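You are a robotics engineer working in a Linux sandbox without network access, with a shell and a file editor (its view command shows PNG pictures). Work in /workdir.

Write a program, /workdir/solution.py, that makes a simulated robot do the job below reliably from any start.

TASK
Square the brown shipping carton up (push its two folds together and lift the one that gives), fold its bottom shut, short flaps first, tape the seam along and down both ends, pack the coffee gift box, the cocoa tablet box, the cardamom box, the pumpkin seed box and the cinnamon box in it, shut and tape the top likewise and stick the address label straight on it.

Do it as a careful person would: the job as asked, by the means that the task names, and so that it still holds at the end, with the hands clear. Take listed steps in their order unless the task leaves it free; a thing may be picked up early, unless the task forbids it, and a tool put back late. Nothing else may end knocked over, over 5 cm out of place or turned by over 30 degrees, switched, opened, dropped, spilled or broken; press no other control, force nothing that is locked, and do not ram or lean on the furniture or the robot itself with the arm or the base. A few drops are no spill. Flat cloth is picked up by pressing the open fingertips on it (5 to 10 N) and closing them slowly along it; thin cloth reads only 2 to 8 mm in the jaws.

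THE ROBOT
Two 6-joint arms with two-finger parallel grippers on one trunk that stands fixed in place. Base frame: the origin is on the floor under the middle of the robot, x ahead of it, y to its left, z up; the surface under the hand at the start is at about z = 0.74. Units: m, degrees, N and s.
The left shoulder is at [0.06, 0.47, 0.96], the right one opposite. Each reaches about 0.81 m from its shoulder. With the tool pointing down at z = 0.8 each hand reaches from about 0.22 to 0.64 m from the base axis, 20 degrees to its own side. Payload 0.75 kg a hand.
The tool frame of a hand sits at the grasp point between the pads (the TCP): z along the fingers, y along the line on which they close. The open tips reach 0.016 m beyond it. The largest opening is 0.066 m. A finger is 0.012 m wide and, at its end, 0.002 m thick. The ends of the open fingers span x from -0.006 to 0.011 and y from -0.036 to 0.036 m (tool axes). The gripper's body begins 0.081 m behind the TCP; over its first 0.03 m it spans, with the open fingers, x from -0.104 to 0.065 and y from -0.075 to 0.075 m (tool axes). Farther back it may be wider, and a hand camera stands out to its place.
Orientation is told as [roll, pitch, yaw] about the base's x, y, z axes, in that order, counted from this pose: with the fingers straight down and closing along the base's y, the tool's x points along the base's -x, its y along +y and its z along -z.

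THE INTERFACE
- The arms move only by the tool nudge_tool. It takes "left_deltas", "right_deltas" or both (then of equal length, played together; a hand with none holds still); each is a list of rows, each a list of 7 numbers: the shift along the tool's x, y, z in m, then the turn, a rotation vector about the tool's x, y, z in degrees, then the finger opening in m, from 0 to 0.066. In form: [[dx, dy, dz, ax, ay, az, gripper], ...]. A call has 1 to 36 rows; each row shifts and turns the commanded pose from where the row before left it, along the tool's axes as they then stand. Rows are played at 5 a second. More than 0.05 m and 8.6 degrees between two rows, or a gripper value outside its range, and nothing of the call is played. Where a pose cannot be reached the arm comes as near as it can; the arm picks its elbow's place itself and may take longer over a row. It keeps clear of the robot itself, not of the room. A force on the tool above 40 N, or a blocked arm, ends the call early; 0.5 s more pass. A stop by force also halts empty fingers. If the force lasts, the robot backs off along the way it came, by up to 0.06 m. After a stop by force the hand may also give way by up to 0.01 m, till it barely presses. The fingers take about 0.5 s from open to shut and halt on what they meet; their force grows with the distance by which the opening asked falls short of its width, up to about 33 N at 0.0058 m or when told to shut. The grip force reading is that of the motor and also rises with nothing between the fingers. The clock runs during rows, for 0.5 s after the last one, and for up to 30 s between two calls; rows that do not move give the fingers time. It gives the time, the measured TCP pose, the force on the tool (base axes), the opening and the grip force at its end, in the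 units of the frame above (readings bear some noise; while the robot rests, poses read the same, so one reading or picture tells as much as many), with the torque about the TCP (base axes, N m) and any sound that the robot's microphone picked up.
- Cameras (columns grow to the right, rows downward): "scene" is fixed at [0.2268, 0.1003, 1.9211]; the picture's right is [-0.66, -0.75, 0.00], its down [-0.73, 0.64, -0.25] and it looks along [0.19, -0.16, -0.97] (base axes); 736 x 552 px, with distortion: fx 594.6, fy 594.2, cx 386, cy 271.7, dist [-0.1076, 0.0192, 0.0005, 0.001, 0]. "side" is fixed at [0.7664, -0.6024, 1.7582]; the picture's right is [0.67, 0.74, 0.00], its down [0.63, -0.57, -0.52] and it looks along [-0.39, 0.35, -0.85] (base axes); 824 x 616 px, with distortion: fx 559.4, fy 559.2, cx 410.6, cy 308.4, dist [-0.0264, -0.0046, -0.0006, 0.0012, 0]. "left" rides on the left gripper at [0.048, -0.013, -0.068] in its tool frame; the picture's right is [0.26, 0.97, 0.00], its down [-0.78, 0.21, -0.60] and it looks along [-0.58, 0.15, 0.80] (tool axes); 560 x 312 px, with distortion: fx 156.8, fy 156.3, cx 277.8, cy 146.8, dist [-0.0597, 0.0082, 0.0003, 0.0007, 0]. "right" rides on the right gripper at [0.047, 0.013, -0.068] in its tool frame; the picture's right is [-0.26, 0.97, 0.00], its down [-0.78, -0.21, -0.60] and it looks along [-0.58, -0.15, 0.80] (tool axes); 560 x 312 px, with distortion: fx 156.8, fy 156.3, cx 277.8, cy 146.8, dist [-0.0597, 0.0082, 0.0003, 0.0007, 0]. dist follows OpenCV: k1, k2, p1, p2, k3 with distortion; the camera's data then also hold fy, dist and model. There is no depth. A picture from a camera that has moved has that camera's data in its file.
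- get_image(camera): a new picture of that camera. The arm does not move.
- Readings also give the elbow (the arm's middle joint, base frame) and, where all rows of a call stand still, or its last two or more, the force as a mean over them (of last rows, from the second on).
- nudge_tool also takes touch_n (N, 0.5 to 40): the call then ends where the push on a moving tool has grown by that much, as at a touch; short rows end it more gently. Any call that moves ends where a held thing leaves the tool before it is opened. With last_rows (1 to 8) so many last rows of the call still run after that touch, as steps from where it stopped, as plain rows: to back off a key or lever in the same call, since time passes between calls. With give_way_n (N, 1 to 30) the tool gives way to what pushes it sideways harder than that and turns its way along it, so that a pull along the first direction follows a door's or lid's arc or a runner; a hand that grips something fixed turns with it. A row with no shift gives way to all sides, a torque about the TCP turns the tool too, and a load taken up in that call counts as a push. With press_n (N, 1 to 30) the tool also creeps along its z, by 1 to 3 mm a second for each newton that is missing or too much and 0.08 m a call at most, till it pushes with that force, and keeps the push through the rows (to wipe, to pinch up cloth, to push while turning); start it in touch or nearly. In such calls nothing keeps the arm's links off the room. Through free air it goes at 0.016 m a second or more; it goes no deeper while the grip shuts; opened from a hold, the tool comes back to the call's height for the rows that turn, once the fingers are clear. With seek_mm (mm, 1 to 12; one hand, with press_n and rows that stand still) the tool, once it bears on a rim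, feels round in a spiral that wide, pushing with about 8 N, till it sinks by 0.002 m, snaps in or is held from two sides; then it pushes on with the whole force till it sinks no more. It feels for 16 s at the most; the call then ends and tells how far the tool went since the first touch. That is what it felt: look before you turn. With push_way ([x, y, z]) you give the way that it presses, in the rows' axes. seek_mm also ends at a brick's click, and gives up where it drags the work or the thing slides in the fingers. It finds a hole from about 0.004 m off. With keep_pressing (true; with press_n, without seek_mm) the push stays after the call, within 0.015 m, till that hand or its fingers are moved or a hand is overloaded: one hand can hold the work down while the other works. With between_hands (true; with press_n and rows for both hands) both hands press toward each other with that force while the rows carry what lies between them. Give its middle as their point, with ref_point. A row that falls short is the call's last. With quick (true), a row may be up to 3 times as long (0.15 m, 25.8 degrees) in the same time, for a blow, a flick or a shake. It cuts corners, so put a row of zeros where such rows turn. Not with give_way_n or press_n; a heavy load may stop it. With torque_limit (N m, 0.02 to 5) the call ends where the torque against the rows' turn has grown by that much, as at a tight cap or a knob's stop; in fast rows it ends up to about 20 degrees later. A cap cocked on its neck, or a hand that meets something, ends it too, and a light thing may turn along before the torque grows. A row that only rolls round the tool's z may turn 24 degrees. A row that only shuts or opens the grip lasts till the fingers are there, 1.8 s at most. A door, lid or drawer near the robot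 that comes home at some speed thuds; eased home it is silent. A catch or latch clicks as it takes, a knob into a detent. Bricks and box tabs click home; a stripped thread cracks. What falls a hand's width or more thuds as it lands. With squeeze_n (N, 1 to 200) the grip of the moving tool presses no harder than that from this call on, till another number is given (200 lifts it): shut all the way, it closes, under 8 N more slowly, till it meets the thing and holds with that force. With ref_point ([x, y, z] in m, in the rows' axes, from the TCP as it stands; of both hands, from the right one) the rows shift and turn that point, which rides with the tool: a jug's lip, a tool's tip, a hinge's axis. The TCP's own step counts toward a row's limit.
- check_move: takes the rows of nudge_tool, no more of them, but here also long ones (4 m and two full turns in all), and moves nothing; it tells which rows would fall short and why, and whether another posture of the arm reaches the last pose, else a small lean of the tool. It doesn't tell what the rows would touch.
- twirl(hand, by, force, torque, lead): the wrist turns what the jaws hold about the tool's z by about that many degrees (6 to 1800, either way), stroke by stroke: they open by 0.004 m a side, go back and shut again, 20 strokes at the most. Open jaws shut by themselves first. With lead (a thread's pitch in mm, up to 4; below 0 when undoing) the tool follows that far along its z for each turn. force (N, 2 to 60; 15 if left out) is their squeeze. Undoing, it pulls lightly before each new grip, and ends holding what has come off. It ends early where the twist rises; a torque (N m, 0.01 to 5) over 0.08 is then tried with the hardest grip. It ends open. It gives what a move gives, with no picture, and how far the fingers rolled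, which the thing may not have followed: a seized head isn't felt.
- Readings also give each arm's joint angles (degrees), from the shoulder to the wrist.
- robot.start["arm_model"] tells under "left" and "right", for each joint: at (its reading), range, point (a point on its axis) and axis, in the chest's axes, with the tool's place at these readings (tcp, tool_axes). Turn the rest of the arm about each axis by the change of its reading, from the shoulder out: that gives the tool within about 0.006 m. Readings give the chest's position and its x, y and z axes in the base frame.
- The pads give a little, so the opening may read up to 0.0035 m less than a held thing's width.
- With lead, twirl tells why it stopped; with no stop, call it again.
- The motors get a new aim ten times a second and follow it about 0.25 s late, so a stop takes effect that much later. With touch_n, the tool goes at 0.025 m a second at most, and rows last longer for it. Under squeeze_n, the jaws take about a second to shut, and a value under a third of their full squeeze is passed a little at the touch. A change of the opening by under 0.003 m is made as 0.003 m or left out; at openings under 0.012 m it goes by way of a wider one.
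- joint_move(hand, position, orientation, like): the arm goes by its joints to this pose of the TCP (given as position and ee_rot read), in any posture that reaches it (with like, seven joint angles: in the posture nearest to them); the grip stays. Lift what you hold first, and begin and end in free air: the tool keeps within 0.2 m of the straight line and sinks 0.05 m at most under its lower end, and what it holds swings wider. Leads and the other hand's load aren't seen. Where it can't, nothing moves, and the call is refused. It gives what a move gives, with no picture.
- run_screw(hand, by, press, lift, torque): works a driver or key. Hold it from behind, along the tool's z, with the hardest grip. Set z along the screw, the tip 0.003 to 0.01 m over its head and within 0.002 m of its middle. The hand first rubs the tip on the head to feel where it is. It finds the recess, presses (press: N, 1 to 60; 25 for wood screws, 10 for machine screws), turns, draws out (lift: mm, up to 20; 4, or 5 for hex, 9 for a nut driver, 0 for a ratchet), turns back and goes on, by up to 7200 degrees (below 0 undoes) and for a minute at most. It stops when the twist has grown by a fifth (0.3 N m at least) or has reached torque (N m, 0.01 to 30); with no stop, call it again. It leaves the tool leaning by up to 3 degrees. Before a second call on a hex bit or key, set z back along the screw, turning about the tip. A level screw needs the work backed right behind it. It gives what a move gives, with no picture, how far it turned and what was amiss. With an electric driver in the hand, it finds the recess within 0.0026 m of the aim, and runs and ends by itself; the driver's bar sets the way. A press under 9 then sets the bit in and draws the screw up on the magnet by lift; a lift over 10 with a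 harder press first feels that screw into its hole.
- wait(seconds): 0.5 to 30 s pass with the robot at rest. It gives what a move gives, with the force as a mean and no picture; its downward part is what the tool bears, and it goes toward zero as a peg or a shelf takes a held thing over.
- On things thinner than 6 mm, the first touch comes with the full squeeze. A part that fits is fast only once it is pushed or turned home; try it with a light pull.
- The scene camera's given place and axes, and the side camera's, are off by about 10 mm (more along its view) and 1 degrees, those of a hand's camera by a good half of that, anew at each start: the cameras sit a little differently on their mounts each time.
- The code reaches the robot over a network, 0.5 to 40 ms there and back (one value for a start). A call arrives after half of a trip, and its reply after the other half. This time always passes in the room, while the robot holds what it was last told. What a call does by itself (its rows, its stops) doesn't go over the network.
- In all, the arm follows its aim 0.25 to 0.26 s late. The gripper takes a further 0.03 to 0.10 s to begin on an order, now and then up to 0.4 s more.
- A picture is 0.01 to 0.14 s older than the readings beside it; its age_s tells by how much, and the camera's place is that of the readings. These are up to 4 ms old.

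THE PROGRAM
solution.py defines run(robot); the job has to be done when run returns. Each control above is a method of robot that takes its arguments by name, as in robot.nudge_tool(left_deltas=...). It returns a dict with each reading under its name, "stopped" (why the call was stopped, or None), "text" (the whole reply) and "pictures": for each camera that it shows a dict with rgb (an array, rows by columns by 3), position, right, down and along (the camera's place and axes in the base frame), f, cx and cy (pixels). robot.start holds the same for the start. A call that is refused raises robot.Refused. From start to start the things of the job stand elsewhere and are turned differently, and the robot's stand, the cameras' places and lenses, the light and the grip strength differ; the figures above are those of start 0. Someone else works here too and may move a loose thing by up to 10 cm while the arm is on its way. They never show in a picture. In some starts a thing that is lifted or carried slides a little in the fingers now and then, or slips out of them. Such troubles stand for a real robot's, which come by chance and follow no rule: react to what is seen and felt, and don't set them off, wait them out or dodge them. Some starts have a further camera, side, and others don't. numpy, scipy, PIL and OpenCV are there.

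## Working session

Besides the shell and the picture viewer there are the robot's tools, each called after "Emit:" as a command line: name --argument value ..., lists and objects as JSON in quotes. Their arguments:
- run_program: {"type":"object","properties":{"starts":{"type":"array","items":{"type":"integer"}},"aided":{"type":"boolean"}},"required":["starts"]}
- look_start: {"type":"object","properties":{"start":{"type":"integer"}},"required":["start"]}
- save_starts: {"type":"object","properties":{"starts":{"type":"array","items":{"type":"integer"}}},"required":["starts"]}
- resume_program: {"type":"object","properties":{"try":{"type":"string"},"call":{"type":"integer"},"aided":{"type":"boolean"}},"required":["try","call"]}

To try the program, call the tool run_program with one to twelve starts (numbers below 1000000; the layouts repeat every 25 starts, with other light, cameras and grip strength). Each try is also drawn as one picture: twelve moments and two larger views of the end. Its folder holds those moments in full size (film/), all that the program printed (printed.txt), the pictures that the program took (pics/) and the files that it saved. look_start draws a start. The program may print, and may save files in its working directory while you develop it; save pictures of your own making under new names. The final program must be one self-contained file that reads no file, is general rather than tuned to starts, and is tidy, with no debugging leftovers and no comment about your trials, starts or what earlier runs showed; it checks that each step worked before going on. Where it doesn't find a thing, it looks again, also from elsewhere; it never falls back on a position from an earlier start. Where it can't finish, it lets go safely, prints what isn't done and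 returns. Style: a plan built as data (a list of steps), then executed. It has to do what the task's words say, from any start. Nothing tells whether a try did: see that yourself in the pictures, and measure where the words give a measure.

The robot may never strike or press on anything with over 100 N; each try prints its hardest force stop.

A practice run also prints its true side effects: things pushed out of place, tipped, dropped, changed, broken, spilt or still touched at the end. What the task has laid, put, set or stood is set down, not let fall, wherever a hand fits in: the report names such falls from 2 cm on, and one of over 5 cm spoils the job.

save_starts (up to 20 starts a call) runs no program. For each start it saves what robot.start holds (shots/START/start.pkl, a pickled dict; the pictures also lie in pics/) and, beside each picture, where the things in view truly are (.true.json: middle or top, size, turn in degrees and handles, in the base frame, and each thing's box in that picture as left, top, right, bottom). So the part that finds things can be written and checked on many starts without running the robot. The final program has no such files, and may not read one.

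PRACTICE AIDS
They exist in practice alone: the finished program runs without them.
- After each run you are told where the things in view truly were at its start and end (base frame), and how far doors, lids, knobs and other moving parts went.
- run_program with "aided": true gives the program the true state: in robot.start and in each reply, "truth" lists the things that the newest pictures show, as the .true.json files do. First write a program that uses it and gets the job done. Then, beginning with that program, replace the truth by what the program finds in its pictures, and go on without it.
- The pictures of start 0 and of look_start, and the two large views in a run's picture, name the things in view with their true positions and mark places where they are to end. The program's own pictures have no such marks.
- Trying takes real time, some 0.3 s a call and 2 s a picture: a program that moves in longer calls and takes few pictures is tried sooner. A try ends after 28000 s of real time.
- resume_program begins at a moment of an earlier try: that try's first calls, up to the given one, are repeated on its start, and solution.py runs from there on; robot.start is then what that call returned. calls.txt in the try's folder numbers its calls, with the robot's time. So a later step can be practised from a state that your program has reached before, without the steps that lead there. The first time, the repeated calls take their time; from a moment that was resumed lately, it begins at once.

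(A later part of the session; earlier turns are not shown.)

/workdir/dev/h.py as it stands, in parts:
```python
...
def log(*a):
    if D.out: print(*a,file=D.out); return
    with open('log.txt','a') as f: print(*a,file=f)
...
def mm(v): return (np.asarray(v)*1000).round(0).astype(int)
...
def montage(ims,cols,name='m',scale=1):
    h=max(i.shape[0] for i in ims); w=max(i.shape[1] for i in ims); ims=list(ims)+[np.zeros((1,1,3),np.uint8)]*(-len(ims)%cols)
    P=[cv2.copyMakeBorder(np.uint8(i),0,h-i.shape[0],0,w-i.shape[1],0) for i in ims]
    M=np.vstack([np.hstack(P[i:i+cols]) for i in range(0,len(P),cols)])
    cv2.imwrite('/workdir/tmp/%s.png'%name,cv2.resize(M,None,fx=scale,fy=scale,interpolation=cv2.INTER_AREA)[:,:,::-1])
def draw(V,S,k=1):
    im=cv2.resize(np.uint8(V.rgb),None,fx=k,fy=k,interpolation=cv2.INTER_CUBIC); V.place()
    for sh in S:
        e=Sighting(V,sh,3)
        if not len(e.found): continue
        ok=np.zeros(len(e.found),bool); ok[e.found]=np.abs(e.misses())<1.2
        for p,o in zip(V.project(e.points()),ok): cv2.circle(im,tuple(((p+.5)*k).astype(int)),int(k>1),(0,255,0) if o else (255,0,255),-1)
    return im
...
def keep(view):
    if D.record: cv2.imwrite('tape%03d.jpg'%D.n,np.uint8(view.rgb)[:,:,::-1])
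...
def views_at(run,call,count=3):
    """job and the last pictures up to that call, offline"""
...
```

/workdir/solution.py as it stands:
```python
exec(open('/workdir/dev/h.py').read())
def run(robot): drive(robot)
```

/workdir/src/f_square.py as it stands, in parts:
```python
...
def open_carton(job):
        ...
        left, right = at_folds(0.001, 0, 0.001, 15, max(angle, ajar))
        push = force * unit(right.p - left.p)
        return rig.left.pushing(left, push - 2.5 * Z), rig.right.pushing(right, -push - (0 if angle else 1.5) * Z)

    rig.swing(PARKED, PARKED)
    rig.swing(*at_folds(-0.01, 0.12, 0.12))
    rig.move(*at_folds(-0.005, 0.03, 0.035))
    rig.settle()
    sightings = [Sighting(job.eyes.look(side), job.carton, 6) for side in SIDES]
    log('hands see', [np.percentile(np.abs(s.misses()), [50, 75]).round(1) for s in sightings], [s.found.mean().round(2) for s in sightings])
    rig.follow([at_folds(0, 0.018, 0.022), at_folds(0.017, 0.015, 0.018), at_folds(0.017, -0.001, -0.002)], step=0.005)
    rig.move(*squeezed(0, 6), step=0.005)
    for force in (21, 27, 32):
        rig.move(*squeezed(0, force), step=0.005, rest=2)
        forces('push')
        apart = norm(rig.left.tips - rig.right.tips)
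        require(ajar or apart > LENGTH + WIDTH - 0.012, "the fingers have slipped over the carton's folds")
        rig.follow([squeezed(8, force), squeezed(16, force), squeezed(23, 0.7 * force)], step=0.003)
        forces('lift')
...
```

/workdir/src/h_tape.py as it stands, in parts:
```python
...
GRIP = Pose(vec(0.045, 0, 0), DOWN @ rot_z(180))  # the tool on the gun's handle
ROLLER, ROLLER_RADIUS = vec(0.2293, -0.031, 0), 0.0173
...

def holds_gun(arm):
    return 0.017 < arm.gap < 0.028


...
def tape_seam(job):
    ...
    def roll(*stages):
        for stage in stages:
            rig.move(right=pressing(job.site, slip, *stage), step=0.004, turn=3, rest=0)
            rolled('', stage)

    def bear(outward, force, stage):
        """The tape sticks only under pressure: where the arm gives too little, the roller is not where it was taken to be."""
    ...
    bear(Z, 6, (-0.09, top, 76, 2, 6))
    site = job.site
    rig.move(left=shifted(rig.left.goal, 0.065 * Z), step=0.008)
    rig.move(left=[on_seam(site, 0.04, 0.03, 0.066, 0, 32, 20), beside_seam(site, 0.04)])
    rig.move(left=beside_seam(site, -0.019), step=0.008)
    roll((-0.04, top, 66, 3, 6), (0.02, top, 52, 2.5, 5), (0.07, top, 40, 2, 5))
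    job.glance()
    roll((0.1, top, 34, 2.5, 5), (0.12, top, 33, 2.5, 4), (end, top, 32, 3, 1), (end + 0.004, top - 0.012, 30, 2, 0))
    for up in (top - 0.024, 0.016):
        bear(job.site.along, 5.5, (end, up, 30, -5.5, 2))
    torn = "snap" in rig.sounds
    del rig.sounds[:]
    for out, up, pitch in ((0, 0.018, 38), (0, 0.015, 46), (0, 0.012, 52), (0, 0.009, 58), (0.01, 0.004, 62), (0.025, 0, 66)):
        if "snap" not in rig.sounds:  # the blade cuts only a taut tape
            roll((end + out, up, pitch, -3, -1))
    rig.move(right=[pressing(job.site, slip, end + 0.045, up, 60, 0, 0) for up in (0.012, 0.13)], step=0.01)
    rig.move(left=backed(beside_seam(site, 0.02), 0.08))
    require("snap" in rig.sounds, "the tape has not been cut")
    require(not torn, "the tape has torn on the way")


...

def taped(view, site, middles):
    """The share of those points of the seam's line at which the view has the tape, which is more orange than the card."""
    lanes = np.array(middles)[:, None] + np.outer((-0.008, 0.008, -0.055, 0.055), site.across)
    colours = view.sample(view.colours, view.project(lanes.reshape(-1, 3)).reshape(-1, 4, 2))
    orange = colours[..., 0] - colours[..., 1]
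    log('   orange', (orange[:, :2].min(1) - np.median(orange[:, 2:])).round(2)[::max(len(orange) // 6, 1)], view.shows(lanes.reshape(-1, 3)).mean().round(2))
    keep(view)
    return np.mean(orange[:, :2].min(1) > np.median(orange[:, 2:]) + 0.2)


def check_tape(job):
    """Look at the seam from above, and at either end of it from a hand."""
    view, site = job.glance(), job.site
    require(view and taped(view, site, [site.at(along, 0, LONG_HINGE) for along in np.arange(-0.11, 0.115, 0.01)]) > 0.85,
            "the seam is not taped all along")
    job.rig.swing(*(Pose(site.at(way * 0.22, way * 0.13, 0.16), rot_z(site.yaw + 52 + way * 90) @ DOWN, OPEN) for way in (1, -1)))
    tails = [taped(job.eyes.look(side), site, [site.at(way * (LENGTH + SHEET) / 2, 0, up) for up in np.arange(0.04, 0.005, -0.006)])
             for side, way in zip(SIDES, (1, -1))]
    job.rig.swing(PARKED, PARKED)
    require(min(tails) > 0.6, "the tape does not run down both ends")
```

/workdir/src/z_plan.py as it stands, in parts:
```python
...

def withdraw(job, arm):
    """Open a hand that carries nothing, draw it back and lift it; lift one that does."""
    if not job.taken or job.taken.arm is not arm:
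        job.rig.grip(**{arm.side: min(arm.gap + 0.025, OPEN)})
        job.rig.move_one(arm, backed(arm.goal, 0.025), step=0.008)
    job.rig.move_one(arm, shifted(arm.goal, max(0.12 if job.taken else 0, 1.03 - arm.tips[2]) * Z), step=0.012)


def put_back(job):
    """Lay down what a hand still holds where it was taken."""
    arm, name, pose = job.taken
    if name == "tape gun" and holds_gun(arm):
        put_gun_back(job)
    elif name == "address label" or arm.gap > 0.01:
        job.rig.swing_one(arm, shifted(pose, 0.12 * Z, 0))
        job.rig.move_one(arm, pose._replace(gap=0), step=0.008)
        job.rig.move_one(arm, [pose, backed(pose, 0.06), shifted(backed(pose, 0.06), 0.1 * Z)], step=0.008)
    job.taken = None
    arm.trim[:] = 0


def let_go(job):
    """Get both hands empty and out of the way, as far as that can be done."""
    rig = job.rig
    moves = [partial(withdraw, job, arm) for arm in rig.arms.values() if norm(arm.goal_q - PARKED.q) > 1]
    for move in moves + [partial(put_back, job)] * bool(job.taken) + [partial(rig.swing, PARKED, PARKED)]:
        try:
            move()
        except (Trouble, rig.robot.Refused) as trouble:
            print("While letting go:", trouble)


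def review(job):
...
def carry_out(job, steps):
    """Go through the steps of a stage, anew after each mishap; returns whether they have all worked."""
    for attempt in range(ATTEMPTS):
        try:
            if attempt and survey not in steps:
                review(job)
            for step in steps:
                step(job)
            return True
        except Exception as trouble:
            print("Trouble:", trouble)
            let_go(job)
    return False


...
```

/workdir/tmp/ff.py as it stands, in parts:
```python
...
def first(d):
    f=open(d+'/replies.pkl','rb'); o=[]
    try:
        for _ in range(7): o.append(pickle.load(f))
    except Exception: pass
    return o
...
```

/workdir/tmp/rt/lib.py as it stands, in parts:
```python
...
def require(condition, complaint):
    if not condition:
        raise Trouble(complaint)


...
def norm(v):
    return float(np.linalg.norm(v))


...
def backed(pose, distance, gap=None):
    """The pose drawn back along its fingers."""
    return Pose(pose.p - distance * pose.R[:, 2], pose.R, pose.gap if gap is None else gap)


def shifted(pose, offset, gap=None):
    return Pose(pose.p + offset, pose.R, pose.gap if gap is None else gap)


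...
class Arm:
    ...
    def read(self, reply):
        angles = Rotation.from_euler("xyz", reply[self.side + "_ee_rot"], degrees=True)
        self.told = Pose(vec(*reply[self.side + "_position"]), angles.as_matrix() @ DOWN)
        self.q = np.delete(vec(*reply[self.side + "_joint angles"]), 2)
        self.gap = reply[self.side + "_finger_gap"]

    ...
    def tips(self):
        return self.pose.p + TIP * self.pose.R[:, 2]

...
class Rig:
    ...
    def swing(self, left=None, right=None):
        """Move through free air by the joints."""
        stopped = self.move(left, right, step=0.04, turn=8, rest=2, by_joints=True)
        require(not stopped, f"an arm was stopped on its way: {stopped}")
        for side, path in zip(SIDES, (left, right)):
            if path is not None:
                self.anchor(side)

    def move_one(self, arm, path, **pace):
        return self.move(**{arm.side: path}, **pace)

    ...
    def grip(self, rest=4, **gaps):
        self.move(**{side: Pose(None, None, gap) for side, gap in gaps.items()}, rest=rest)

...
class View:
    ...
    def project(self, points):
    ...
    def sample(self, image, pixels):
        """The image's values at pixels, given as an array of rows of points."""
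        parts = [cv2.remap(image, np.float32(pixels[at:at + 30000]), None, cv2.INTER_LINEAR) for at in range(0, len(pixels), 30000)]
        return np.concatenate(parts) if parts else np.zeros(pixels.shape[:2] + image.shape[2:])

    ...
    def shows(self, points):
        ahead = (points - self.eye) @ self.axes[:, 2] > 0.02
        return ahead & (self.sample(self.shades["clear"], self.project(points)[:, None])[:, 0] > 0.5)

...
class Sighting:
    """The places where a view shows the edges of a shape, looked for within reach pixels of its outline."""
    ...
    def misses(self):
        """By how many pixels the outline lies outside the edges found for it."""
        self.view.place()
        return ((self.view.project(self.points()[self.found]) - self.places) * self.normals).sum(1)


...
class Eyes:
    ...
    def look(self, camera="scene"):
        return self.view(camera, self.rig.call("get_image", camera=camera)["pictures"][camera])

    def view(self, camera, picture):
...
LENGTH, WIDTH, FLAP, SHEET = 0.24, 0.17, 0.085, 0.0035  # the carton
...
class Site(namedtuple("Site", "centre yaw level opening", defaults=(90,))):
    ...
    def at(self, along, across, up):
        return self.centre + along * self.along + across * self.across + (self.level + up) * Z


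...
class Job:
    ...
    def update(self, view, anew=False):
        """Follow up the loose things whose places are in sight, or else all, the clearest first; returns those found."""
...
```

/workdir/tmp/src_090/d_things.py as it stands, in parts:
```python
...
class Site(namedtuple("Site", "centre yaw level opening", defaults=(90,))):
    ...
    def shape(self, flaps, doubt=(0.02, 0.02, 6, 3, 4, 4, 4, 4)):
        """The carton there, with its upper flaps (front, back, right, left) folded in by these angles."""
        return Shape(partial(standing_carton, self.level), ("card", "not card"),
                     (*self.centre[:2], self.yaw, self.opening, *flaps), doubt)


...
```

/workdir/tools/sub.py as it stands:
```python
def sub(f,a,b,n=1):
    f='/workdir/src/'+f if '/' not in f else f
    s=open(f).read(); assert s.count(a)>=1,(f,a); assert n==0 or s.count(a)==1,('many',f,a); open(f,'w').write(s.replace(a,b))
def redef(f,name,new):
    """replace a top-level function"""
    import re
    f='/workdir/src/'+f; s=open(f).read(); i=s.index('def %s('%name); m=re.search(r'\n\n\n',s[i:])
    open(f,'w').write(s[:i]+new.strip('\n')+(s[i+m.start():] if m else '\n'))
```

View /workdir/tmp/m.png

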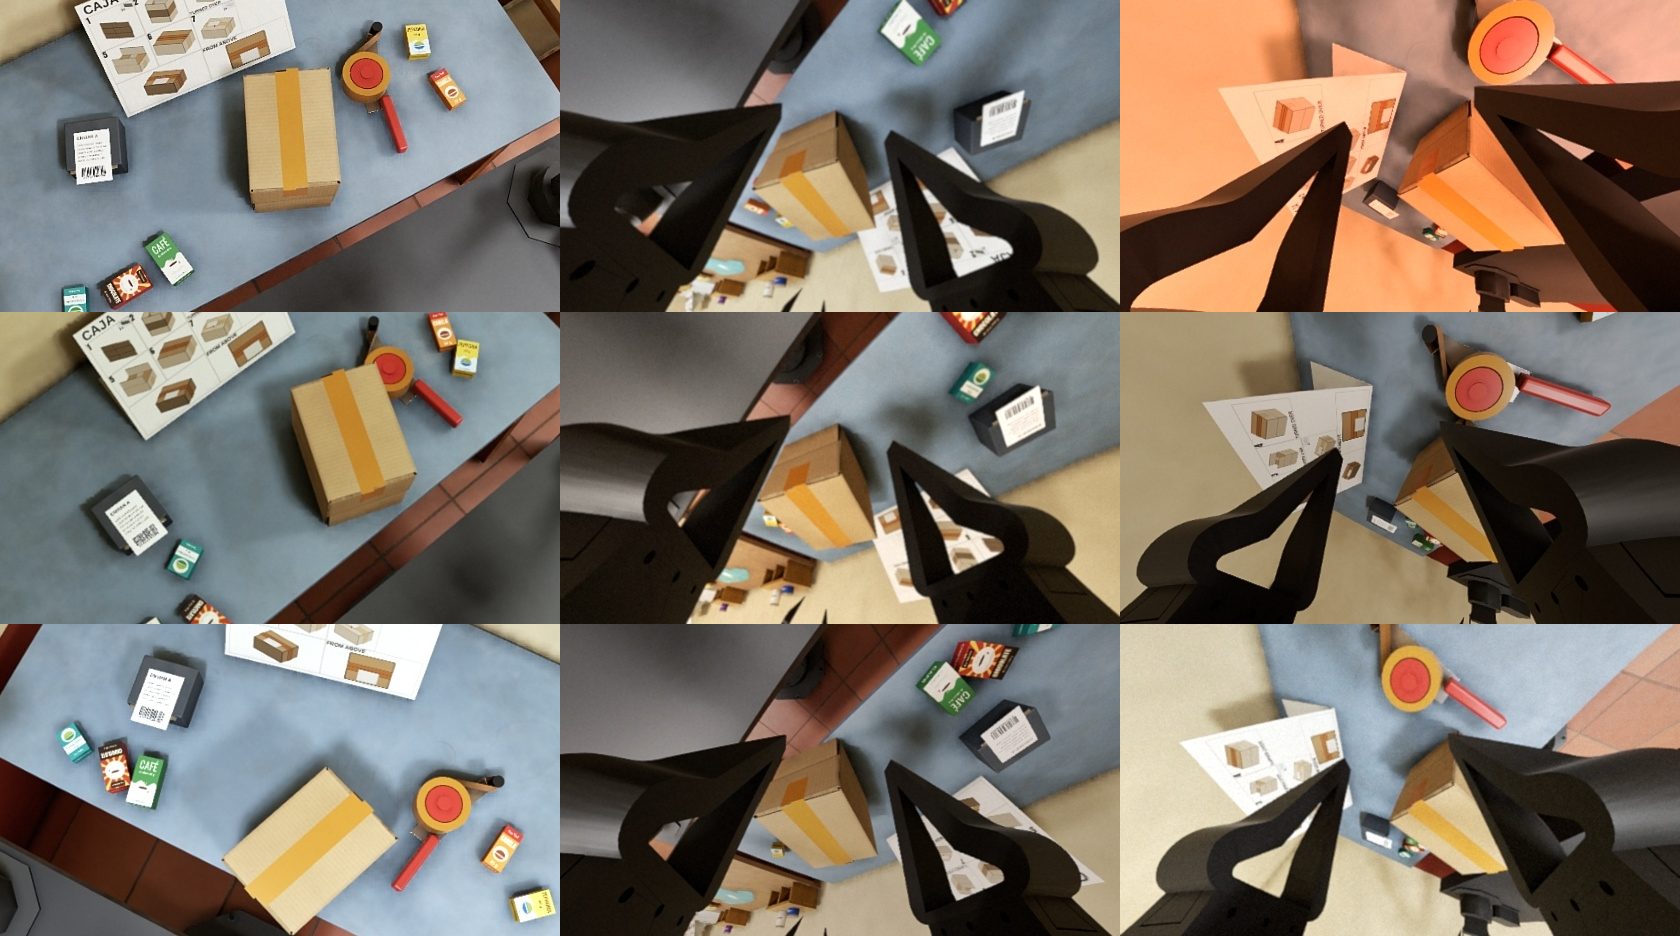

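```bash
cd /workdir; cat > tmp/t.py <<'EOF'
exec(open('/workdir/dev/h.py').read())
ims=[]
for s in (4,24,22):
    n=int(sorted(glob.glob('runs/094_start%d/tape*.jpg'%s))[2][-7:-4])
    job,V=views_at('094_start%d'%s,n,2); site=job.site
    for v,way in zip(V,(1,-1)):
        P=np.array([[site.at(way*(LENGTH+SHEET)/2,a,u) for a in np.arange(-.085,.0851,.001)] for u in np.arange(.06,-.05,-.001)])
        px=v.project(P.reshape(-1,3)).reshape(*P.shape[:2],2); im=v.sample(v.rgb,px); c=v.sample(v.colours,px); o=c[...,0]-c[...,1]; o-=np.median(o[10:60][:,[30,140]])
        ims+=[im,np.dstack([np.clip(128+o*300,0,255)]*3)]
montage(ims,4,scale=2)
EOF
python tmp/t.py;  python tools/brief.py 094_start22 14 | tail -42 | cut -c1-170
```

```text
     over 181 roller in hand [181 33 0] turn [0.1 0.6 0.9] gap 0.0218 lag [0 1 -1] [-3 13 128 102 84 -160]
     laid 183 roller in hand [184 30 -3] turn [0.1 0.8 0. ] gap 0.0218 lag [-2 2 -1] [23 49 69 4 64 -144]
     done 0s 186 STALE th=92 c [422 -37 876] yaw=157.4 bb=90 fb=90 rb=92 lag [-4 -5 1] [-1 0 0]
      seen 187 [420 -38] [158 91 90 90 90 90] err [-2 -1] yaw 0.1 th -0.6 match 0.84
      orange [0.79 0.77 0.76 0.74 0.7 0.66 0.6 0.52] 1.0
      orange [0.97 0.97 0.97 0.97 0.97 0.94] 0.75
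      orange [0.11 0.26 0.18 0.18 0.17 0.14] 1.0
     TROUBLE 191 check_tape the tape does not run down both ends
     at 191 STALE th=92 c [422 -36 876] yaw=157.3 bb=90 fb=90 lb=92 rb=92 lag [-1 -2 -1] [0 0 0]
  @ check_tape 275
      260 want [139 9] 58 true [135 4 56] al 53 ax [0 -4] lag [15 -3 37] slid [-6 4] 0.4 fl 90 90 rips 0
      261 want [149 4] 62 true [135 5 56] al 55 ax [0 -4] lag [12 -2 40] slid [-6 4] 0.4 fl 90 90 rips 0
      262 want [164 0] 66 true [137 4 55] al 56 ax [2 -4] lag [8 -2 40] slid [-6 4] 0.4 fl 90 90 rips 0
     SND 263 snap
     done 1s 264 th=92 c [431 -43 876] yaw=159.6 bb=90 fb=90 lb=92 rb=92 lag [0 0 0] [1 3 -5]
     over 270 roller in hand [180 32 -6] turn [0.4 2.2 0.8] gap 0.0218 lag [-1 0 0] [-4 14 127 101 84 -160]
     laid 272 roller in hand [184 29 -2] turn [0.1 0.3 -0.2] gap 0.0218 lag [0 1 -1] [23 50 68 4 64 -144]
     done 0s 275 STALE th=92 c [431 -43 876] yaw=159.6 bb=90 fb=90 rb=92 lag [-7 -3 2] [0 0 2]
      seen 276 [429 -44] [160 92 90 90 90 90] err [-3 -2] yaw 0.1 th -0.4 match 0.81
      orange [0.8 0.78 0.77 0.75 0.71 0.67 0.61 0.54] 1.0
      orange [0.92 0.91 0.95 0.94 0.94 0.93] 0.75
      orange [0.12 0.25 0.23 0.18 0.16 0.15] 1.0
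     TROUBLE 280 check_tape the tape does not run down both ends
     at 280 STALE th=92 c [431 -43 876] yaw=159.6 bb=90 fb=90 lb=92 rb=92 lag [-5 0 3] [-1 0 2]
  @ tape_seam 313
      335 want [70 70] 40 true [79 2 70] al 43 ax [-2 -4] lag [-2 -1 14] slid [-1 3] -0.2 fl 90 90 rips 9
      seen 336 [432 -50] [162 92 90 90 90 90] err [-2 -2] yaw 0.4 th -0.2 match 0.79
      337 want [100 70] 34 true [105 1 70] al 35 ax [-1 -4] lag [-2 0 11] slid [-1 3] -0.4 fl 90 90 rips 11
      338 want [120 70] 33 true [121 2 71] al 33 ax [-2 -3] lag [-3 0 7] slid [-1 3] -0.4 fl 90 90 rips 11
      339 want [139 70] 32 true [150 0 59] al 36 ax [-2 -2] lag [-3 0 -2] slid [-1 3] -0.4 fl 90 90 rips 11
      340 want [143 58] 30 true [150 1 54] al 32 ax [-2 -2] lag [-2 1 -1] slid [-1 3] -0.4 fl 90 90 rips 11
      341 want [139 46] 30 true [138 0 50] al 30 ax [-3 -2] lag [10 -1 5] slid [-1 3] -0.4 fl 90 90 rips 12
      342 want [139 16] 30 true [140 0 47] al 25 ax [-1 -4] lag [19 0 19] slid [-2 3] -0.4 fl 90 90 rips 12
      343 want [139 18] 38 true [138 -1 50] al 33 ax [-1 -3] lag [16 -1 14] slid [-2 3] -0.4 fl 90 90 rips 0
      344 want [139 15] 46 true [137 0 52] al 41 ax [-1 -3] lag [17 -1 22] slid [-2 3] -0.4 fl 90 90 rips 0
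      345 want [139 12] 52 true [137 1 54] al 47 ax [-1 -4] lag [17 -2 28] slid [-2 3] -0.4 fl 90 90 rips 0
      346 want [139 9] 58 true [135 0 56] al 52 ax [0 -4] lag [17 -2 34] slid [-2 3] -0.4 fl 90 90 rips 0
      347 want [149 4] 62 true [136 2 55] al 55 ax [0 -4] lag [12 -2 38] slid [-2 3] -0.4 fl 90 90 rips 0
      348 want [164 0] 66 true [134 2 57] al 55 ax [1 -5] lag [7 -2 39] slid [-2 3] -0.3 fl 90 90 rips 0
     TROUBLE 350 tape_seam the tape has not been cut
     at 350 th=92 c [435 -47 876] yaw=161.2 bb=90 fb=90 lb=92 rb=92 lag [-1 1 -6] [0 2 -8]
   let_go:SND 353 snap; While letting go: the right arm cannot follo; let_go:SND 356 thud thud | last let_go
```

View /workdir/tmp/m.png

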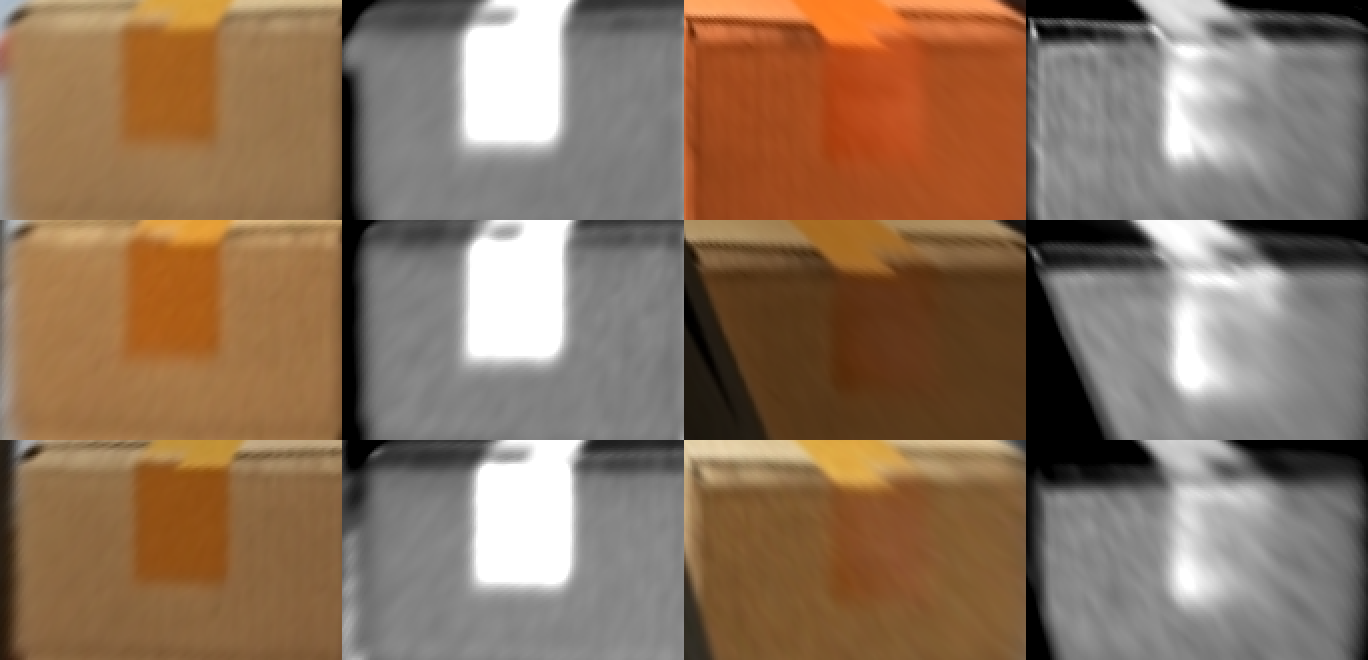

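```bash
cd /workdir; for s in 4 24 22; do echo == $s; grep -E "measured|want \[(1[34][0-9]|1[56][0-9])|SND|TROUB" runs/094_start$s/log.txt | sed -E 's/ +/ /g; s/\[ /[/g; s/ax \[[^]]*\] //; s/ fl 90 90//; s/slid \[[^]]*\] [-0-9.]* //; s/gap.*//' | awk '/measured/{n++} n<=2' | cut -c1-110 | grep -v "want \[139 70\]\|139 15\] 46\|139 9\] 58"; done
```

```text
== 4
measured [176 28 -3] ['0.40', '0.79'] 140 roller in hand [172 30 -4] turn [0.1 0.7 -0.5] 
 160 want [143 58] 30 true [147 6 44] al 34 lag [0 1 1] rips 12
 161 want [139 46] 30 true [140 6 33] al 33 lag [13 -2 3] rips 13
 162 want [139 16] 30 true [139 4 4] al 33 lag [13 -1 5] rips 14
 163 want [139 18] 38 true [140 5 -3] al 41 lag [7 0 -11] rips 0
SND 165 snap
 165 want [139 12] 52 true [141 7 -3] al 54 lag [7 1 -5] rips 0
TROUBLE 184 check_tape the tape does not run down both ends
measured [183 28 1] ['0.41', '0.53'] 226 roller in hand [174 30 3] turn [-0.3 -1.8 -0.4] 
 245 want [143 58] 30 true [152 -5 50] al 33 lag [-2 0 -1] rips 11
 246 want [139 46] 30 true [139 -6 43] al 31 lag [9 -2 3] rips 12
 247 want [139 16] 30 true [138 -4 12] al 31 lag [8 -1 2] rips 13
 248 want [139 16] 30 true [140 -5 11] al 32 lag [11 -1 2] rips 13
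 249 want [139 18] 38 true [139 -6 7] al 40 lag [5 -1 -10] rips 0
SND 251 snap
 251 want [139 12] 52 true [139 -3 6] al 53 lag [5 1 -6] rips 0
TROUBLE 271 check_tape the tape does not run down both ends
== 24
measured [188 29 -1] ['0.31', '0.51'] 134 roller in hand [177 31 0] turn [-0.1 -0.7 -0.1] 
 155 want [143 58] 30 true [160 0 43] al 35 lag [-3 1 -2] rips 11
 156 want [139 46] 30 true [139 -2 37] al 32 lag [4 0 1] rips 11
 157 want [139 46] 30 true [139 0 29] al 34 lag [6 0 -3] rips 12
 158 want [139 46] 30 true [140 1 23] al 36 lag [7 0 -3] rips 12
 159 want [139 16] 30 true [140 2 -7] al 38 lag [7 0 2] rips 13
 160 want [139 16] 30 true [140 2 -11] al 40 lag [8 0 1] rips 13
 161 want [139 16] 30 true [138 2 -13] al 41 lag [8 1 1] rips 13
 162 want [139 18] 38 true [139 2 -14] al 48 lag [5 1 -10] rips 0
 164 want [139 12] 52 true [152 3 -7] al 62 lag [12 1 3] rips 0
 166 want [149 4] 62 true [165 3 -5] al 71 lag [13 0 12] rips 0
 167 want [164 0] 66 true [174 3 -8] al 74 lag [8 1 12] rips 0
SND 168 snap
TROUBLE 186 check_tape the tape does not run down both ends
measured [192 29 -2] ['0.32', '0.52'] 226 roller in hand [181 32 -2] turn [0. 0.3 0.1] 
 247 want [143 58] 30 true [160 -1 44] al 35 lag [-2 -1 -1] rips 11
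 248 want [139 46] 30 true [140 -3 39] al 32 lag [4 -1 1] rips 12
 249 want [139 46] 30 true [140 -1 32] al 34 lag [7 -2 -1] rips 13
 250 want [139 46] 30 true [141 -2 26] al 36 lag [7 -1 -2] rips 13
 251 want [139 16] 30 true [139 1 -5] al 37 lag [7 -1 2] rips 14
 252 want [139 16] 30 true [138 3 -8] al 38 lag [7 -1 1] rips 14
 253 want [139 16] 30 true [138 3 -14] al 40 lag [7 -1 -1] rips 14
 254 want [139 18] 38 true [139 1 -14] al 48 lag [4 -1 -9] rips 0
 256 want [139 12] 52 true [152 3 -7] al 62 lag [11 -1 2] rips 0
 258 want [149 4] 62 true [164 3 -5] al 70 lag [12 -1 11] rips 0
 259 want [164 0] 66 true [176 2 -9] al 74 lag [8 -1 10] rips 0
SND 260 snap
TROUBLE 279 check_tape the tape does not run down both ends
== 22
measured [185 33 -7] ['0.69', '0.58'] 145 roller in hand [176 31 -2] turn [0.3 1.5 -0.2] 
 166 want [143 58] 30 true [153 -2 49] al 33 lag [-1 -2 -3] rips 12
 167 want [139 46] 30 true [139 -2 44] al 30 lag [10 -3 1] rips 13
 168 want [139 16] 30 true [139 -7 12] al 31 lag [8 -3 2] rips 15
 169 want [139 16] 30 true [139 -6 13] al 31 lag [11 -3 2] rips 15
 170 want [139 18] 38 true [139 -8 9] al 39 lag [7 -2 -11] rips 0
SND 172 snap
 172 want [139 12] 52 true [138 -3 8] al 52 lag [7 -1 -6] rips 0
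TROUBLE 191 check_tape the tape does not run down both ends
measured [177 34 -7] ['0.64', '0.54'] 233 roller in hand [175 32 -2] turn [0.2 1.2 0. ] 
 254 want [143 58] 30 true [144 0 58] al 32 lag [-3 0 3] rips 11
 255 want [139 46] 30 true [139 0 49] al 32 lag [12 -1 8] rips 12
 256 want [139 16] 30 true [139 3 48] al 26 lag [18 0 22] rips 12
 257 want [139 18] 38 true [138 4 50] al 33 lag [15 -1 17] rips 0
 259 want [139 12] 52 true [137 3 55] al 47 lag [16 -2 30] rips 0
 261 want [149 4] 62 true [135 5 56] al 55 lag [12 -2 40] rips 0
 262 want [164 0] 66 true [137 4 55] al 56 lag [8 -2 40] rips 0
SND 263 snap
TROUBLE 280 check_tape the tape does not run down both ends
```

```bash
cd /workdir; cat > tmp/e.py <<'EOF'
exec(open('/workdir/tools/sub.py').read())
sub('f_square.py','''    sightings = [Sighting(job.eyes.look(side), job.carton, 6) for side in SIDES]
    log('hands see', [np.percentile(np.abs(s.misses()), [50, 75]).round(1) for s in sightings], [s.found.mean().round(2) for s in sightings])
''','')
sub('h_tape.py','''    for up in (top - 0.024, 0.016):
        bear(job.site.along, 5.5, (end, up, 30, -5.5, 2))
    torn = "snap" in rig.sounds
''','''    for up in (top - 0.025, top - 0.037, 0.015):
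        bear(job.site.along, 5.5, (end, up, 30, -5.5, 2))
        if arm.lag[2] > 0.009:  # the roller has caught on the wall's upper edge
            roll((end + 0.002, up, 30, 0, 0))
''')
sub('h_tape.py','''    require("snap" in rig.sounds, "the tape has not been cut")
    require(not torn, "the tape has torn on the way")
''','''    require("snap" in rig.sounds, "the tape has not been cut")
''')
redef('h_tape.py','taped','''
def taped(view, site, middles):
    """The share of those points of the seam's line at which the view has the tape, which is more orange than the card."""
    lanes = np.array(middles)[:, None] + np.outer((-0.016, -0.005, 0.005, 0.016, -0.055, 0.055), site.across)
    colours = view.sample(view.colours, view.project(lanes.reshape(-1, 3)).reshape(len(lanes), -1, 2))
    orange = colours[..., 0] - colours[..., 1]
    log('   orange', (orange[:, :4].mean(1) - np.median(orange[:, 4:])).round(2)[::max(len(orange) // 6, 1)], view.shows(lanes.reshape(-1, 3)).mean().round(2))
    keep(view)
    return np.mean(orange[:, :4].mean(1) > np.median(orange[:, 4:]) + 0.12)
''')
sub('h_tape.py','site.at(way * 0.22, way * 0.13, 0.16)','site.at(way * 0.22, way * 0.13, 0.09)')
redef('z_plan.py','withdraw','''
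def withdraw(job, arm):
    """Lift a hand clear of the carton; one that carries nothing is opened and drawn back first."""
    if job.taken and job.taken.arm is arm:
        lowest = roller_of(arm.pose)[2] + 0.03 if job.taken.name == "tape gun" else arm.tips[2]
    else:
        job.rig.grip(**{arm.side: min(arm.gap + 0.025, OPEN)})
        job.rig.move_one(arm, backed(arm.goal, 0.025), step=0.008)
        lowest = arm.tips[2]
    job.rig.move_one(arm, shifted(arm.goal, max(1.02 - lowest, 0) * Z), step=0.012)
''')
sub('h_tape.py','''def holds_gun(arm):''','''def roller_of(tool):
    return tool.p + tool.R @ GRIP.R.T @ (ROLLER - GRIP.p)


def holds_gun(arm):''')
redef('z_plan.py','let_go','''
def let_go(job):
    """Get both hands empty and out of the way, as far as that can be done."""
    rig = job.rig
    moves = [partial(withdraw, job, arm) for arm in rig.arms.values() if norm(arm.goal_q - PARKED.q) > 1]
    for move in moves + [partial(put_back, job), partial(park, job)]:
        try:
            move()
        except (Trouble, rig.robot.Refused) as trouble:
            print("While letting go:", trouble)
''')
sub('z_plan.py','''    arm, name, pose = job.taken
''','''    if not job.taken:
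        return
    arm, name, pose = job.taken
''')
sub('z_plan.py','''def let_go(job):''','''def park(job):
    job.rig.swing(*(None if job.taken and job.taken.arm is arm else PARKED for arm in job.rig.arms.values()))


def let_go(job):''')
sub('z_plan.py','''        try:
            if attempt and survey''','''        try:
            require(not job.taken, "a hand is not empty")
            if attempt and survey''')
EOF
python tmp/e.py; python tools/dry2.py check_tape 0 2>&1 | tail -4; sed -i 's/drive(robot)/drive(robot,most=2)/' solution.py
```

```text
(no output)
```

Emit:
run_program --starts '[4,5,7]' --aided true

```text
start 4: the program ran to its end; ended at 739 s after 327 calls; force stops 0; side effects: none; picture: runs/095_start4/film.png
truly, at the start (base frame, m): coffee gift box middle [0.336, 0.305, 0.76], turned -80.0 degrees; brown shipping carton inside top [0.326, 0.098, 0.828], turned -66.0 degrees; cocoa tablet box middle [0.325, 0.413, 0.758], turned -176.0 degrees; cardamom box middle [0.34, 0.523, 0.755], turned 69.0 degrees; pumpkin seed box middle [0.53, -0.422, 0.756], turned -112.0 degrees; cinnamon box middle [0.395, -0.424, 0.754], turned -87.0 degrees; address label middle [0.6, 0.354, 0.815], turned -110.0 degrees; brown shipping carton left top flap middle [0.435, 0.185, 0.749], turned to 0.0 degrees (shut 90.0, open 0.0); brown shipping carton left wall middle [0.353, 0.148, 0.749], turned to 2.0 degrees (shut 90.0, open 0.0); brown shipping carton front top flap middle [0.453, 0.154, 0.742], turned to 0.0 degrees (shut 90.0, open 0.0); brown shipping carton left bottom flap middle [0.271, 0.112, 0.749], turned to 0.0 degrees (shut 90.0, open 0.0); brown shipping carton back bottom flap middle [0.35, -0.077, 0.752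], turned to 0.0 degrees (shut 90.0, open 0.0); brown shipping carton right bottom flap middle [0.367, -0.108, 0.745], turned to -0.0 degrees (shut 90.0, open 0.0); brown shipping carton front bottom flap middle [0.281, 0.078, 0.742], turned to 0.0 degrees (shut 90.0, open 0.0); brown shipping carton back wall middle [0.436, -0.039, 0.752], turned to 178.0 degrees (shut 90.0, open 0.0); label feeder middle [0.624, 0.345, 0.777], turned -110.0 degrees
truly, at the end (base frame, m): brown shipping carton middle [0.363, -0.078, 0.792], turned 158.0 degrees; coffee gift box middle [0.434, -0.07, 0.767], turned 74.0 degrees; brown shipping carton inside top [0.395, 0.003, 0.748], turned 158.0 degrees; cocoa tablet box middle [0.33, -0.024, 0.765], turned -112.0 degrees; cardamom box middle [0.375, 0.057, 0.762], turned 69.0 degrees; pumpkin seed box middle [0.464, 0.02, 0.763], turned -112.0 degrees; cinnamon box middle [0.395, -0.424, 0.754], turned -87.0 degrees; address label middle [0.6, 0.354, 0.815], turned -110.0 degrees
truly, parts that move: brown shipping carton left top flap turns from 90 (shut) to 0 (open) degrees: 0 at the start, -1.2 to 1.3 on the way, 1.3 at the end; brown shipping carton left wall turns from 90 (shut) to 0 (open) degrees: 2 at the start, 2 to 135 on the way, 92 at the end; brown shipping carton front top flap turns from 90 (shut) to 0 (open) degrees: 0 at the start, -0.4 to 2.9 on the way, 0.8 at the end; brown shipping carton left bottom flap turns from 90 (shut) to 0 (open) degrees: 0 at the start, -0.9 to 172 on the way, 89.9 at the end; brown shipping carton back bottom flap turns from 90 (shut) to 0 (open) degrees: 0 at the start, -6.7 to 90.3 on the way, 90.1 at the end; brown shipping carton right bottom flap turns from 90 (shut) to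 0 (open) degrees: -0 at the start, -0.2 to 172 on the way, 89.9 at the end; brown shipping carton front bottom flap turns from 90 (shut) to 0 (open) degrees: 0 at the start, -1.4 to 90.3 on the way, 90.2 at the end; brown shipping carton back wall turns from 90 (shut) to 0 (open) degrees: 178 at the start, 45 to 178 on the way, 88 at the end
Trouble: the pumpkin seed box is not in the carton
Trouble: the pumpkin seed box is not to be found

start 5: the program ran to its end; ended at 280 s after 128 calls; force stops 0; side effects: none; picture: runs/095_start5/film.png
truly, at the start (base frame, m): brown shipping carton middle [0.498, 0.154, 0.742], turned -87.0 degrees; coffee gift box middle [0.571, 0.541, 0.76], turned -14.0 degrees; brown shipping carton inside top [0.454, 0.152, 0.828], turned -87.0 degrees; cocoa tablet box middle [0.489, 0.349, 0.758], turned 142.0 degrees; cardamom box middle [0.39, 0.556, 0.755], turned 162.0 degrees; pumpkin seed box middle [0.459, -0.443, 0.756], turned 77.0 degrees; cinnamon box middle [0.622, -0.407, 0.754], turned 111.0 degrees; address label middle [0.63, 0.41, 0.815], turned -90.0 degrees; brown shipping carton back bottom flap middle [0.412, -0.02, 0.752], turned to 0.0 degrees (shut 90.0, open 0.0); brown shipping carton back wall middle [0.506, -0.016, 0.752], turned to 178.0 degrees (shut 90.0, open 0.0); brown shipping carton front bottom flap middle [0.404, 0.15, 0.742], turned to 0.0 degrees (shut 90.0, open 0.0); brown shipping carton left bottom flap middle [0.407, 0.185, 0.749], turned to 0.0 degrees (shut 90.0, open 0.0); brown shipping carton back top flap middle [0.599, -0.012, 0.752], turned to 0.0 degrees (shut 90.0, open 0.0); red tape gun middle [0.529, -0.228, 0.769], turned 5.0 degrees; brown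 shipping carton left wall middle [0.497, 0.189, 0.749], turned to 2.0 degrees (shut 90.0, open 0.0); brown shipping carton left top flap middle [0.587, 0.193, 0.749], turned to 0.0 degrees (shut 90.0, open 0.0)
truly, at the end (base frame, m): brown shipping carton middle [0.332, -0.006, 0.876], turned -93.0 degrees; coffee gift box middle [0.571, 0.541, 0.76], turned -14.0 degrees; brown shipping carton inside top [0.418, -0.011, 0.921], turned -93.0 degrees; cocoa tablet box middle [0.489, 0.349, 0.758], turned 142.0 degrees; cardamom box middle [0.39, 0.556, 0.755], turned 162.0 degrees; pumpkin seed box middle [0.459, -0.443, 0.756], turned 77.0 degrees; cinnamon box middle [0.622, -0.407, 0.754], turned 111.0 degrees; address label middle [0.63, 0.41, 0.815], turned -90.0 degrees
truly, parts that move: brown shipping carton back bottom flap turns from 90 (shut) to 0 (open) degrees: 0 at the start, -4.4 to 0 on the way, -1.6 at the end; brown shipping carton back wall turns from 90 (shut) to 0 (open) degrees: 178 at the start, 45 to 178 on the way, 92.4 at the end; brown shipping carton front bottom flap turns from 90 (shut) to 0 (open) degrees: 0 at the start, -1.5 to 0.4 on the way, -1 at the end; brown shipping carton left bottom flap turns from 90 (shut) to 0 (open) degrees: 0 at the start, -0.6 to 172 on the way, 107.9 at the end; brown shipping carton back top flap turns from 90 (shut) to 0 (open) degrees: 0 at the start, -0.1 to 0 on the way, -0.1 at the end; brown shipping carton left wall turns from 90 (shut) to 0 (open) degrees: 2 at the start, 2 to 135 on the way, 87.6 at the end; brown shipping carton left top flap turns from 90 (shut) to 0 (open) degrees: 0 at the start, -1.3 to 0 on the way, -1.2 at the end; brown shipping carton front top flap turns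 from 90 (shut) to 0 (open) degrees: 0 at the start, 0 to 1.2 on the way, 0.7 at the end
Trouble: a short flap has sprung back
Trouble: a short flap has sprung back

start 7: the program ran to its end; ended at 276 s after 131 calls; force stops 0; side effects: none; picture: runs/095_start7/film.png
truly, at the start (base frame, m): coffee gift box middle [0.415, 0.403, 0.76], turned 98.0 degrees; brown shipping carton inside top [0.475, -0.035, 0.828], turned -90.0 degrees; cocoa tablet box middle [0.387, 0.152, 0.758], turned -13.0 degrees; cardamom box middle [0.532, 0.147, 0.755], turned -8.0 degrees; pumpkin seed box middle [0.389, -0.602, 0.756], turned -172.0 degrees; cinnamon box middle [0.543, -0.609, 0.754], turned -14.0 degrees; address label middle [0.63, 0.21, 0.815], turned -90.0 degrees; brown shipping carton left bottom flap middle [0.43, 0.0, 0.749], turned to 0.0 degrees (shut 90.0, open 0.0); brown shipping carton back bottom flap middle [0.426, -0.205, 0.752], turned to 0.0 degrees (shut 90.0, open 0.0); brown shipping carton front bottom flap middle [0.426, -0.035, 0.742], turned to 0.0 degrees (shut 90.0, open 0.0); brown shipping carton right bottom flap middle [0.43, -0.24, 0.745], turned to -0.0 degrees (shut 90.0, open 0.0); brown shipping carton left wall middle [0.52, 0.0, 0.749], turned to 2.0 degrees (shut 90.0, open 0.0); brown shipping carton back wall middle [0.52, -0.205, 0.752], turned to 178.0 degrees (shut 90.0, open 0.0); brown shipping carton right wall middle [0.52, -0.24, 0.745], turned to 2.0 degrees (shut 90.0, open 0.0)
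truly, at the end (base frame, m): brown shipping carton middle [0.321, -0.044, 0.876], turned -88.0 degrees; coffee gift box middle [0.415, 0.403, 0.76], turned 98.0 degrees; brown shipping carton inside top [0.407, -0.041, 0.921], turned -88.0 degrees; cocoa tablet box middle [0.387, 0.152, 0.758], turned -13.0 degrees; cardamom box middle [0.532, 0.163, 0.755], turned -6.0 degrees; pumpkin seed box middle [0.389, -0.602, 0.756], turned -172.0 degrees; cinnamon box middle [0.543, -0.609, 0.754], turned -14.0 degrees; address label middle [0.63, 0.21, 0.815], turned -90.0 degrees
truly, parts that move: brown shipping carton left bottom flap turns from 90 (shut) to 0 (open) degrees: 0 at the start, -2.6 to 171.9 on the way, 107.8 at the end; brown shipping carton back bottom flap turns from 90 (shut) to 0 (open) degrees: 0 at the start, -5.9 to 0 on the way, -3.1 at the end; brown shipping carton front bottom flap turns from 90 (shut) to 0 (open) degrees: 0 at the start, -1.5 to 0.1 on the way, -0.9 at the end; brown shipping carton right bottom flap turns from 90 (shut) to 0 (open) degrees: -0 at the start, -0.4 to 172 on the way, 107.8 at the end; brown shipping carton left wall turns from 90 (shut) to 0 (open) degrees: 2 at the start, 2 to 135 on the way, 87.6 at the end; brown shipping carton back wall turns from 90 (shut) to 0 (open) degrees: 178 at the start, 45 to 178 on the way, 92.4 at the end; brown shipping carton right wall turns from 90 (shut) to 0 (open) degrees: 2 at the start, 2 to 135 on the way, 87.6 at the end; brown shipping carton left top flap turns from 90 (shut) to 0 (open) degrees: 0 at the start, -1.4 to 0 on the way, -1.3 at the end
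Trouble: a short flap has sprung back
Trouble: a short flap has sprung back
```

```bash
cd /workdir; for s in 5 7; do grep -A14 "MARK.*fold_bottom" runs/095_start$s/log.txt | sed -E 's/ +/ /g; s/\[ /[/g' | cut -c1-150 | head -9; done; grep -E "orange|confirm|over|TROU" runs/095_start4/log.txt | sed -E 's/ +/ /g; s/\[ /[/g' | cut -c1-130 | grep -v "roller\|hand \[" | tail -n +8 | head -40
```

```text
MARK 73 fold_bottom_short_flaps
in 78 th=88 c [415 -13 876] yaw=94.4 tilt=0 lb=76 rb=81 lag [1 3 8] [4 -1 4]
out 80 th=87 c [414 -14 876] yaw=94.6 tilt=0 lb=38 rb=40 lag [-3 3 0] [1 1 -6]
deep 85 th=85 c [409 -15 876] yaw=89.5 tilt=0 lb=170 rb=170 lag [-7 -8 3] [-5 9 6]
 seen 91 [414 -12] [88 87 0 -3 94 100] err [-1 2] yaw -0.1 th -0.8 match 0.74 0.81 0.77
 seen 91 [415 -13] [88 87 -3 -2 40 102] err [1 1] yaw 0.1 th -0.6 match 0.79 0.75 0.82
 seen 91 [415 -13] [88 87 -3 -2 97 59] err [1 1] yaw 0.2 th -0.7 match 0.83 0.84 0.78
TROUBLE 91 fold_bottom_short_flaps a short flap has sprung back
at 91 th=88 c [415 -14 876] yaw=87.7 tilt=0 lb=102 rb=102 lag [-2 0 -2] [-1 -3 5]
MARK 76 fold_bottom_short_flaps
in 81 th=88 c [410 -44 876] yaw=92.9 tilt=0 bb=-3 lb=82 rb=82 lag [1 2 5] [3 -3 5]
out 83 th=87 c [408 -45 876] yaw=93.1 tilt=0 bb=-3 lb=41 rb=41 lag [-2 1 -4] [0 -1 -4]
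deep 88 th=87 c [407 -44 877] yaw=92.6 tilt=0 lb=171 rb=172 lag [-3 -10 7] [-4 8 -1]
 seen 94 [406 -42] [92 87 -2 -4 91 98] err [-2 2] yaw -0.5 th -1.0 match 0.62 0.71 0.59
 seen 94 [407 -43] [92 88 -3 -4 47 101] err [-1 0] yaw -0.4 th -0.0 match 0.55 0.65 0.63
 seen 94 [406 -43] [92 87 -2 -4 95 58] err [-2 1] yaw -0.3 th -0.4 match 0.68 0.72 0.55
TROUBLE 94 fold_bottom_short_flaps a short flap has sprung back
at 94 th=88 c [408 -44 876] yaw=92.3 tilt=0 bb=-3 lb=101 rb=101 lag [0 1 2] [1 1 -2]
 confirm 123 tape hand 0.78
 over 123 tape [363 -265] 349 err [4 -1] -0.2 match 0.78
 orange [0.82 0.82 0.83 0.82 0.81 0.8 0.79 0.75] 1.0
 orange [1. 1. 0.98 0.98 0.98 0.97] 0.86
 orange [0.25 0.16 0.15 0.17 0.16 0.17] 1.0
 confirm 219 coff hand 0.99
 over 219 coff [335 305] 10 err [1 1] -0.2 match 0.60
 confirm 234 coff scene 0.29
 confirm 239 coco hand 0.81
 over 239 coco [322 415] 94 err [0 3] -0.2 match 0.55
 confirm 253 coco scene 0.35
 confirm 258 card hand 0.87
 over 258 card [336 521] 159 err [-1 -1] -0.1 match 0.78
 confirm 271 card scene 0.10
 confirm 277 pump hand 0.95
 over 277 pump [530 -423] -20 err [-2 0] 1.0 match 0.40
 confirm 292 pump scene 0.06
TROUBLE 292 pack_box_pump the pumpkin seed box is not in the carton
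 confirm 297 pump scene 0.70
 confirm 300 pump scene 0.68
 confirm 304 pump hand 0.22
 confirm 307 pump scene 0.68
 confirm 310 pump hand 0.20
 confirm 313 pump scene 0.68
 confirm 317 pump hand 0.20
 confirm 320 pump scene 0.68
 confirm 322 pump hand 0.21
TROUBLE 323 pack_box_pump the pumpkin seed box is not to be found
```

```bash
cd /workdir; cat > tmp/t.py <<'EOF'
exec(open('/workdir/dev/h.py').read())
job,V=views_at('095_start4',292,1); v=V[0]; n='pumpkin seed box'
F=job.update(v); print(F,{k:mm(s.value[:2]) for k,s in job.loose.items()})
im=draw(v,list(job.loose.values()),1)
job,W=views_at('095_start4',187,1)
montage([im,W[0].rgb],2)
EOF
python tmp/t.py
```

```text
  confirm 271 pump scene 0.06
['tape gun', 'address label', 'cinnamon box', 'pumpkin seed box'] {'tape gun': array([ 370, -265]), 'address label': array([597, 354]), 'pumpkin seed box': array([547, -94]), 'cinnamon box': array([ 397, -422])}Traceback (most recent call last):
  File "/workdir/tmp/t.py", line 6, in <module>
    montage([im,W[0].rgb],2)
                ~^^^
IndexError: list index out of range
```

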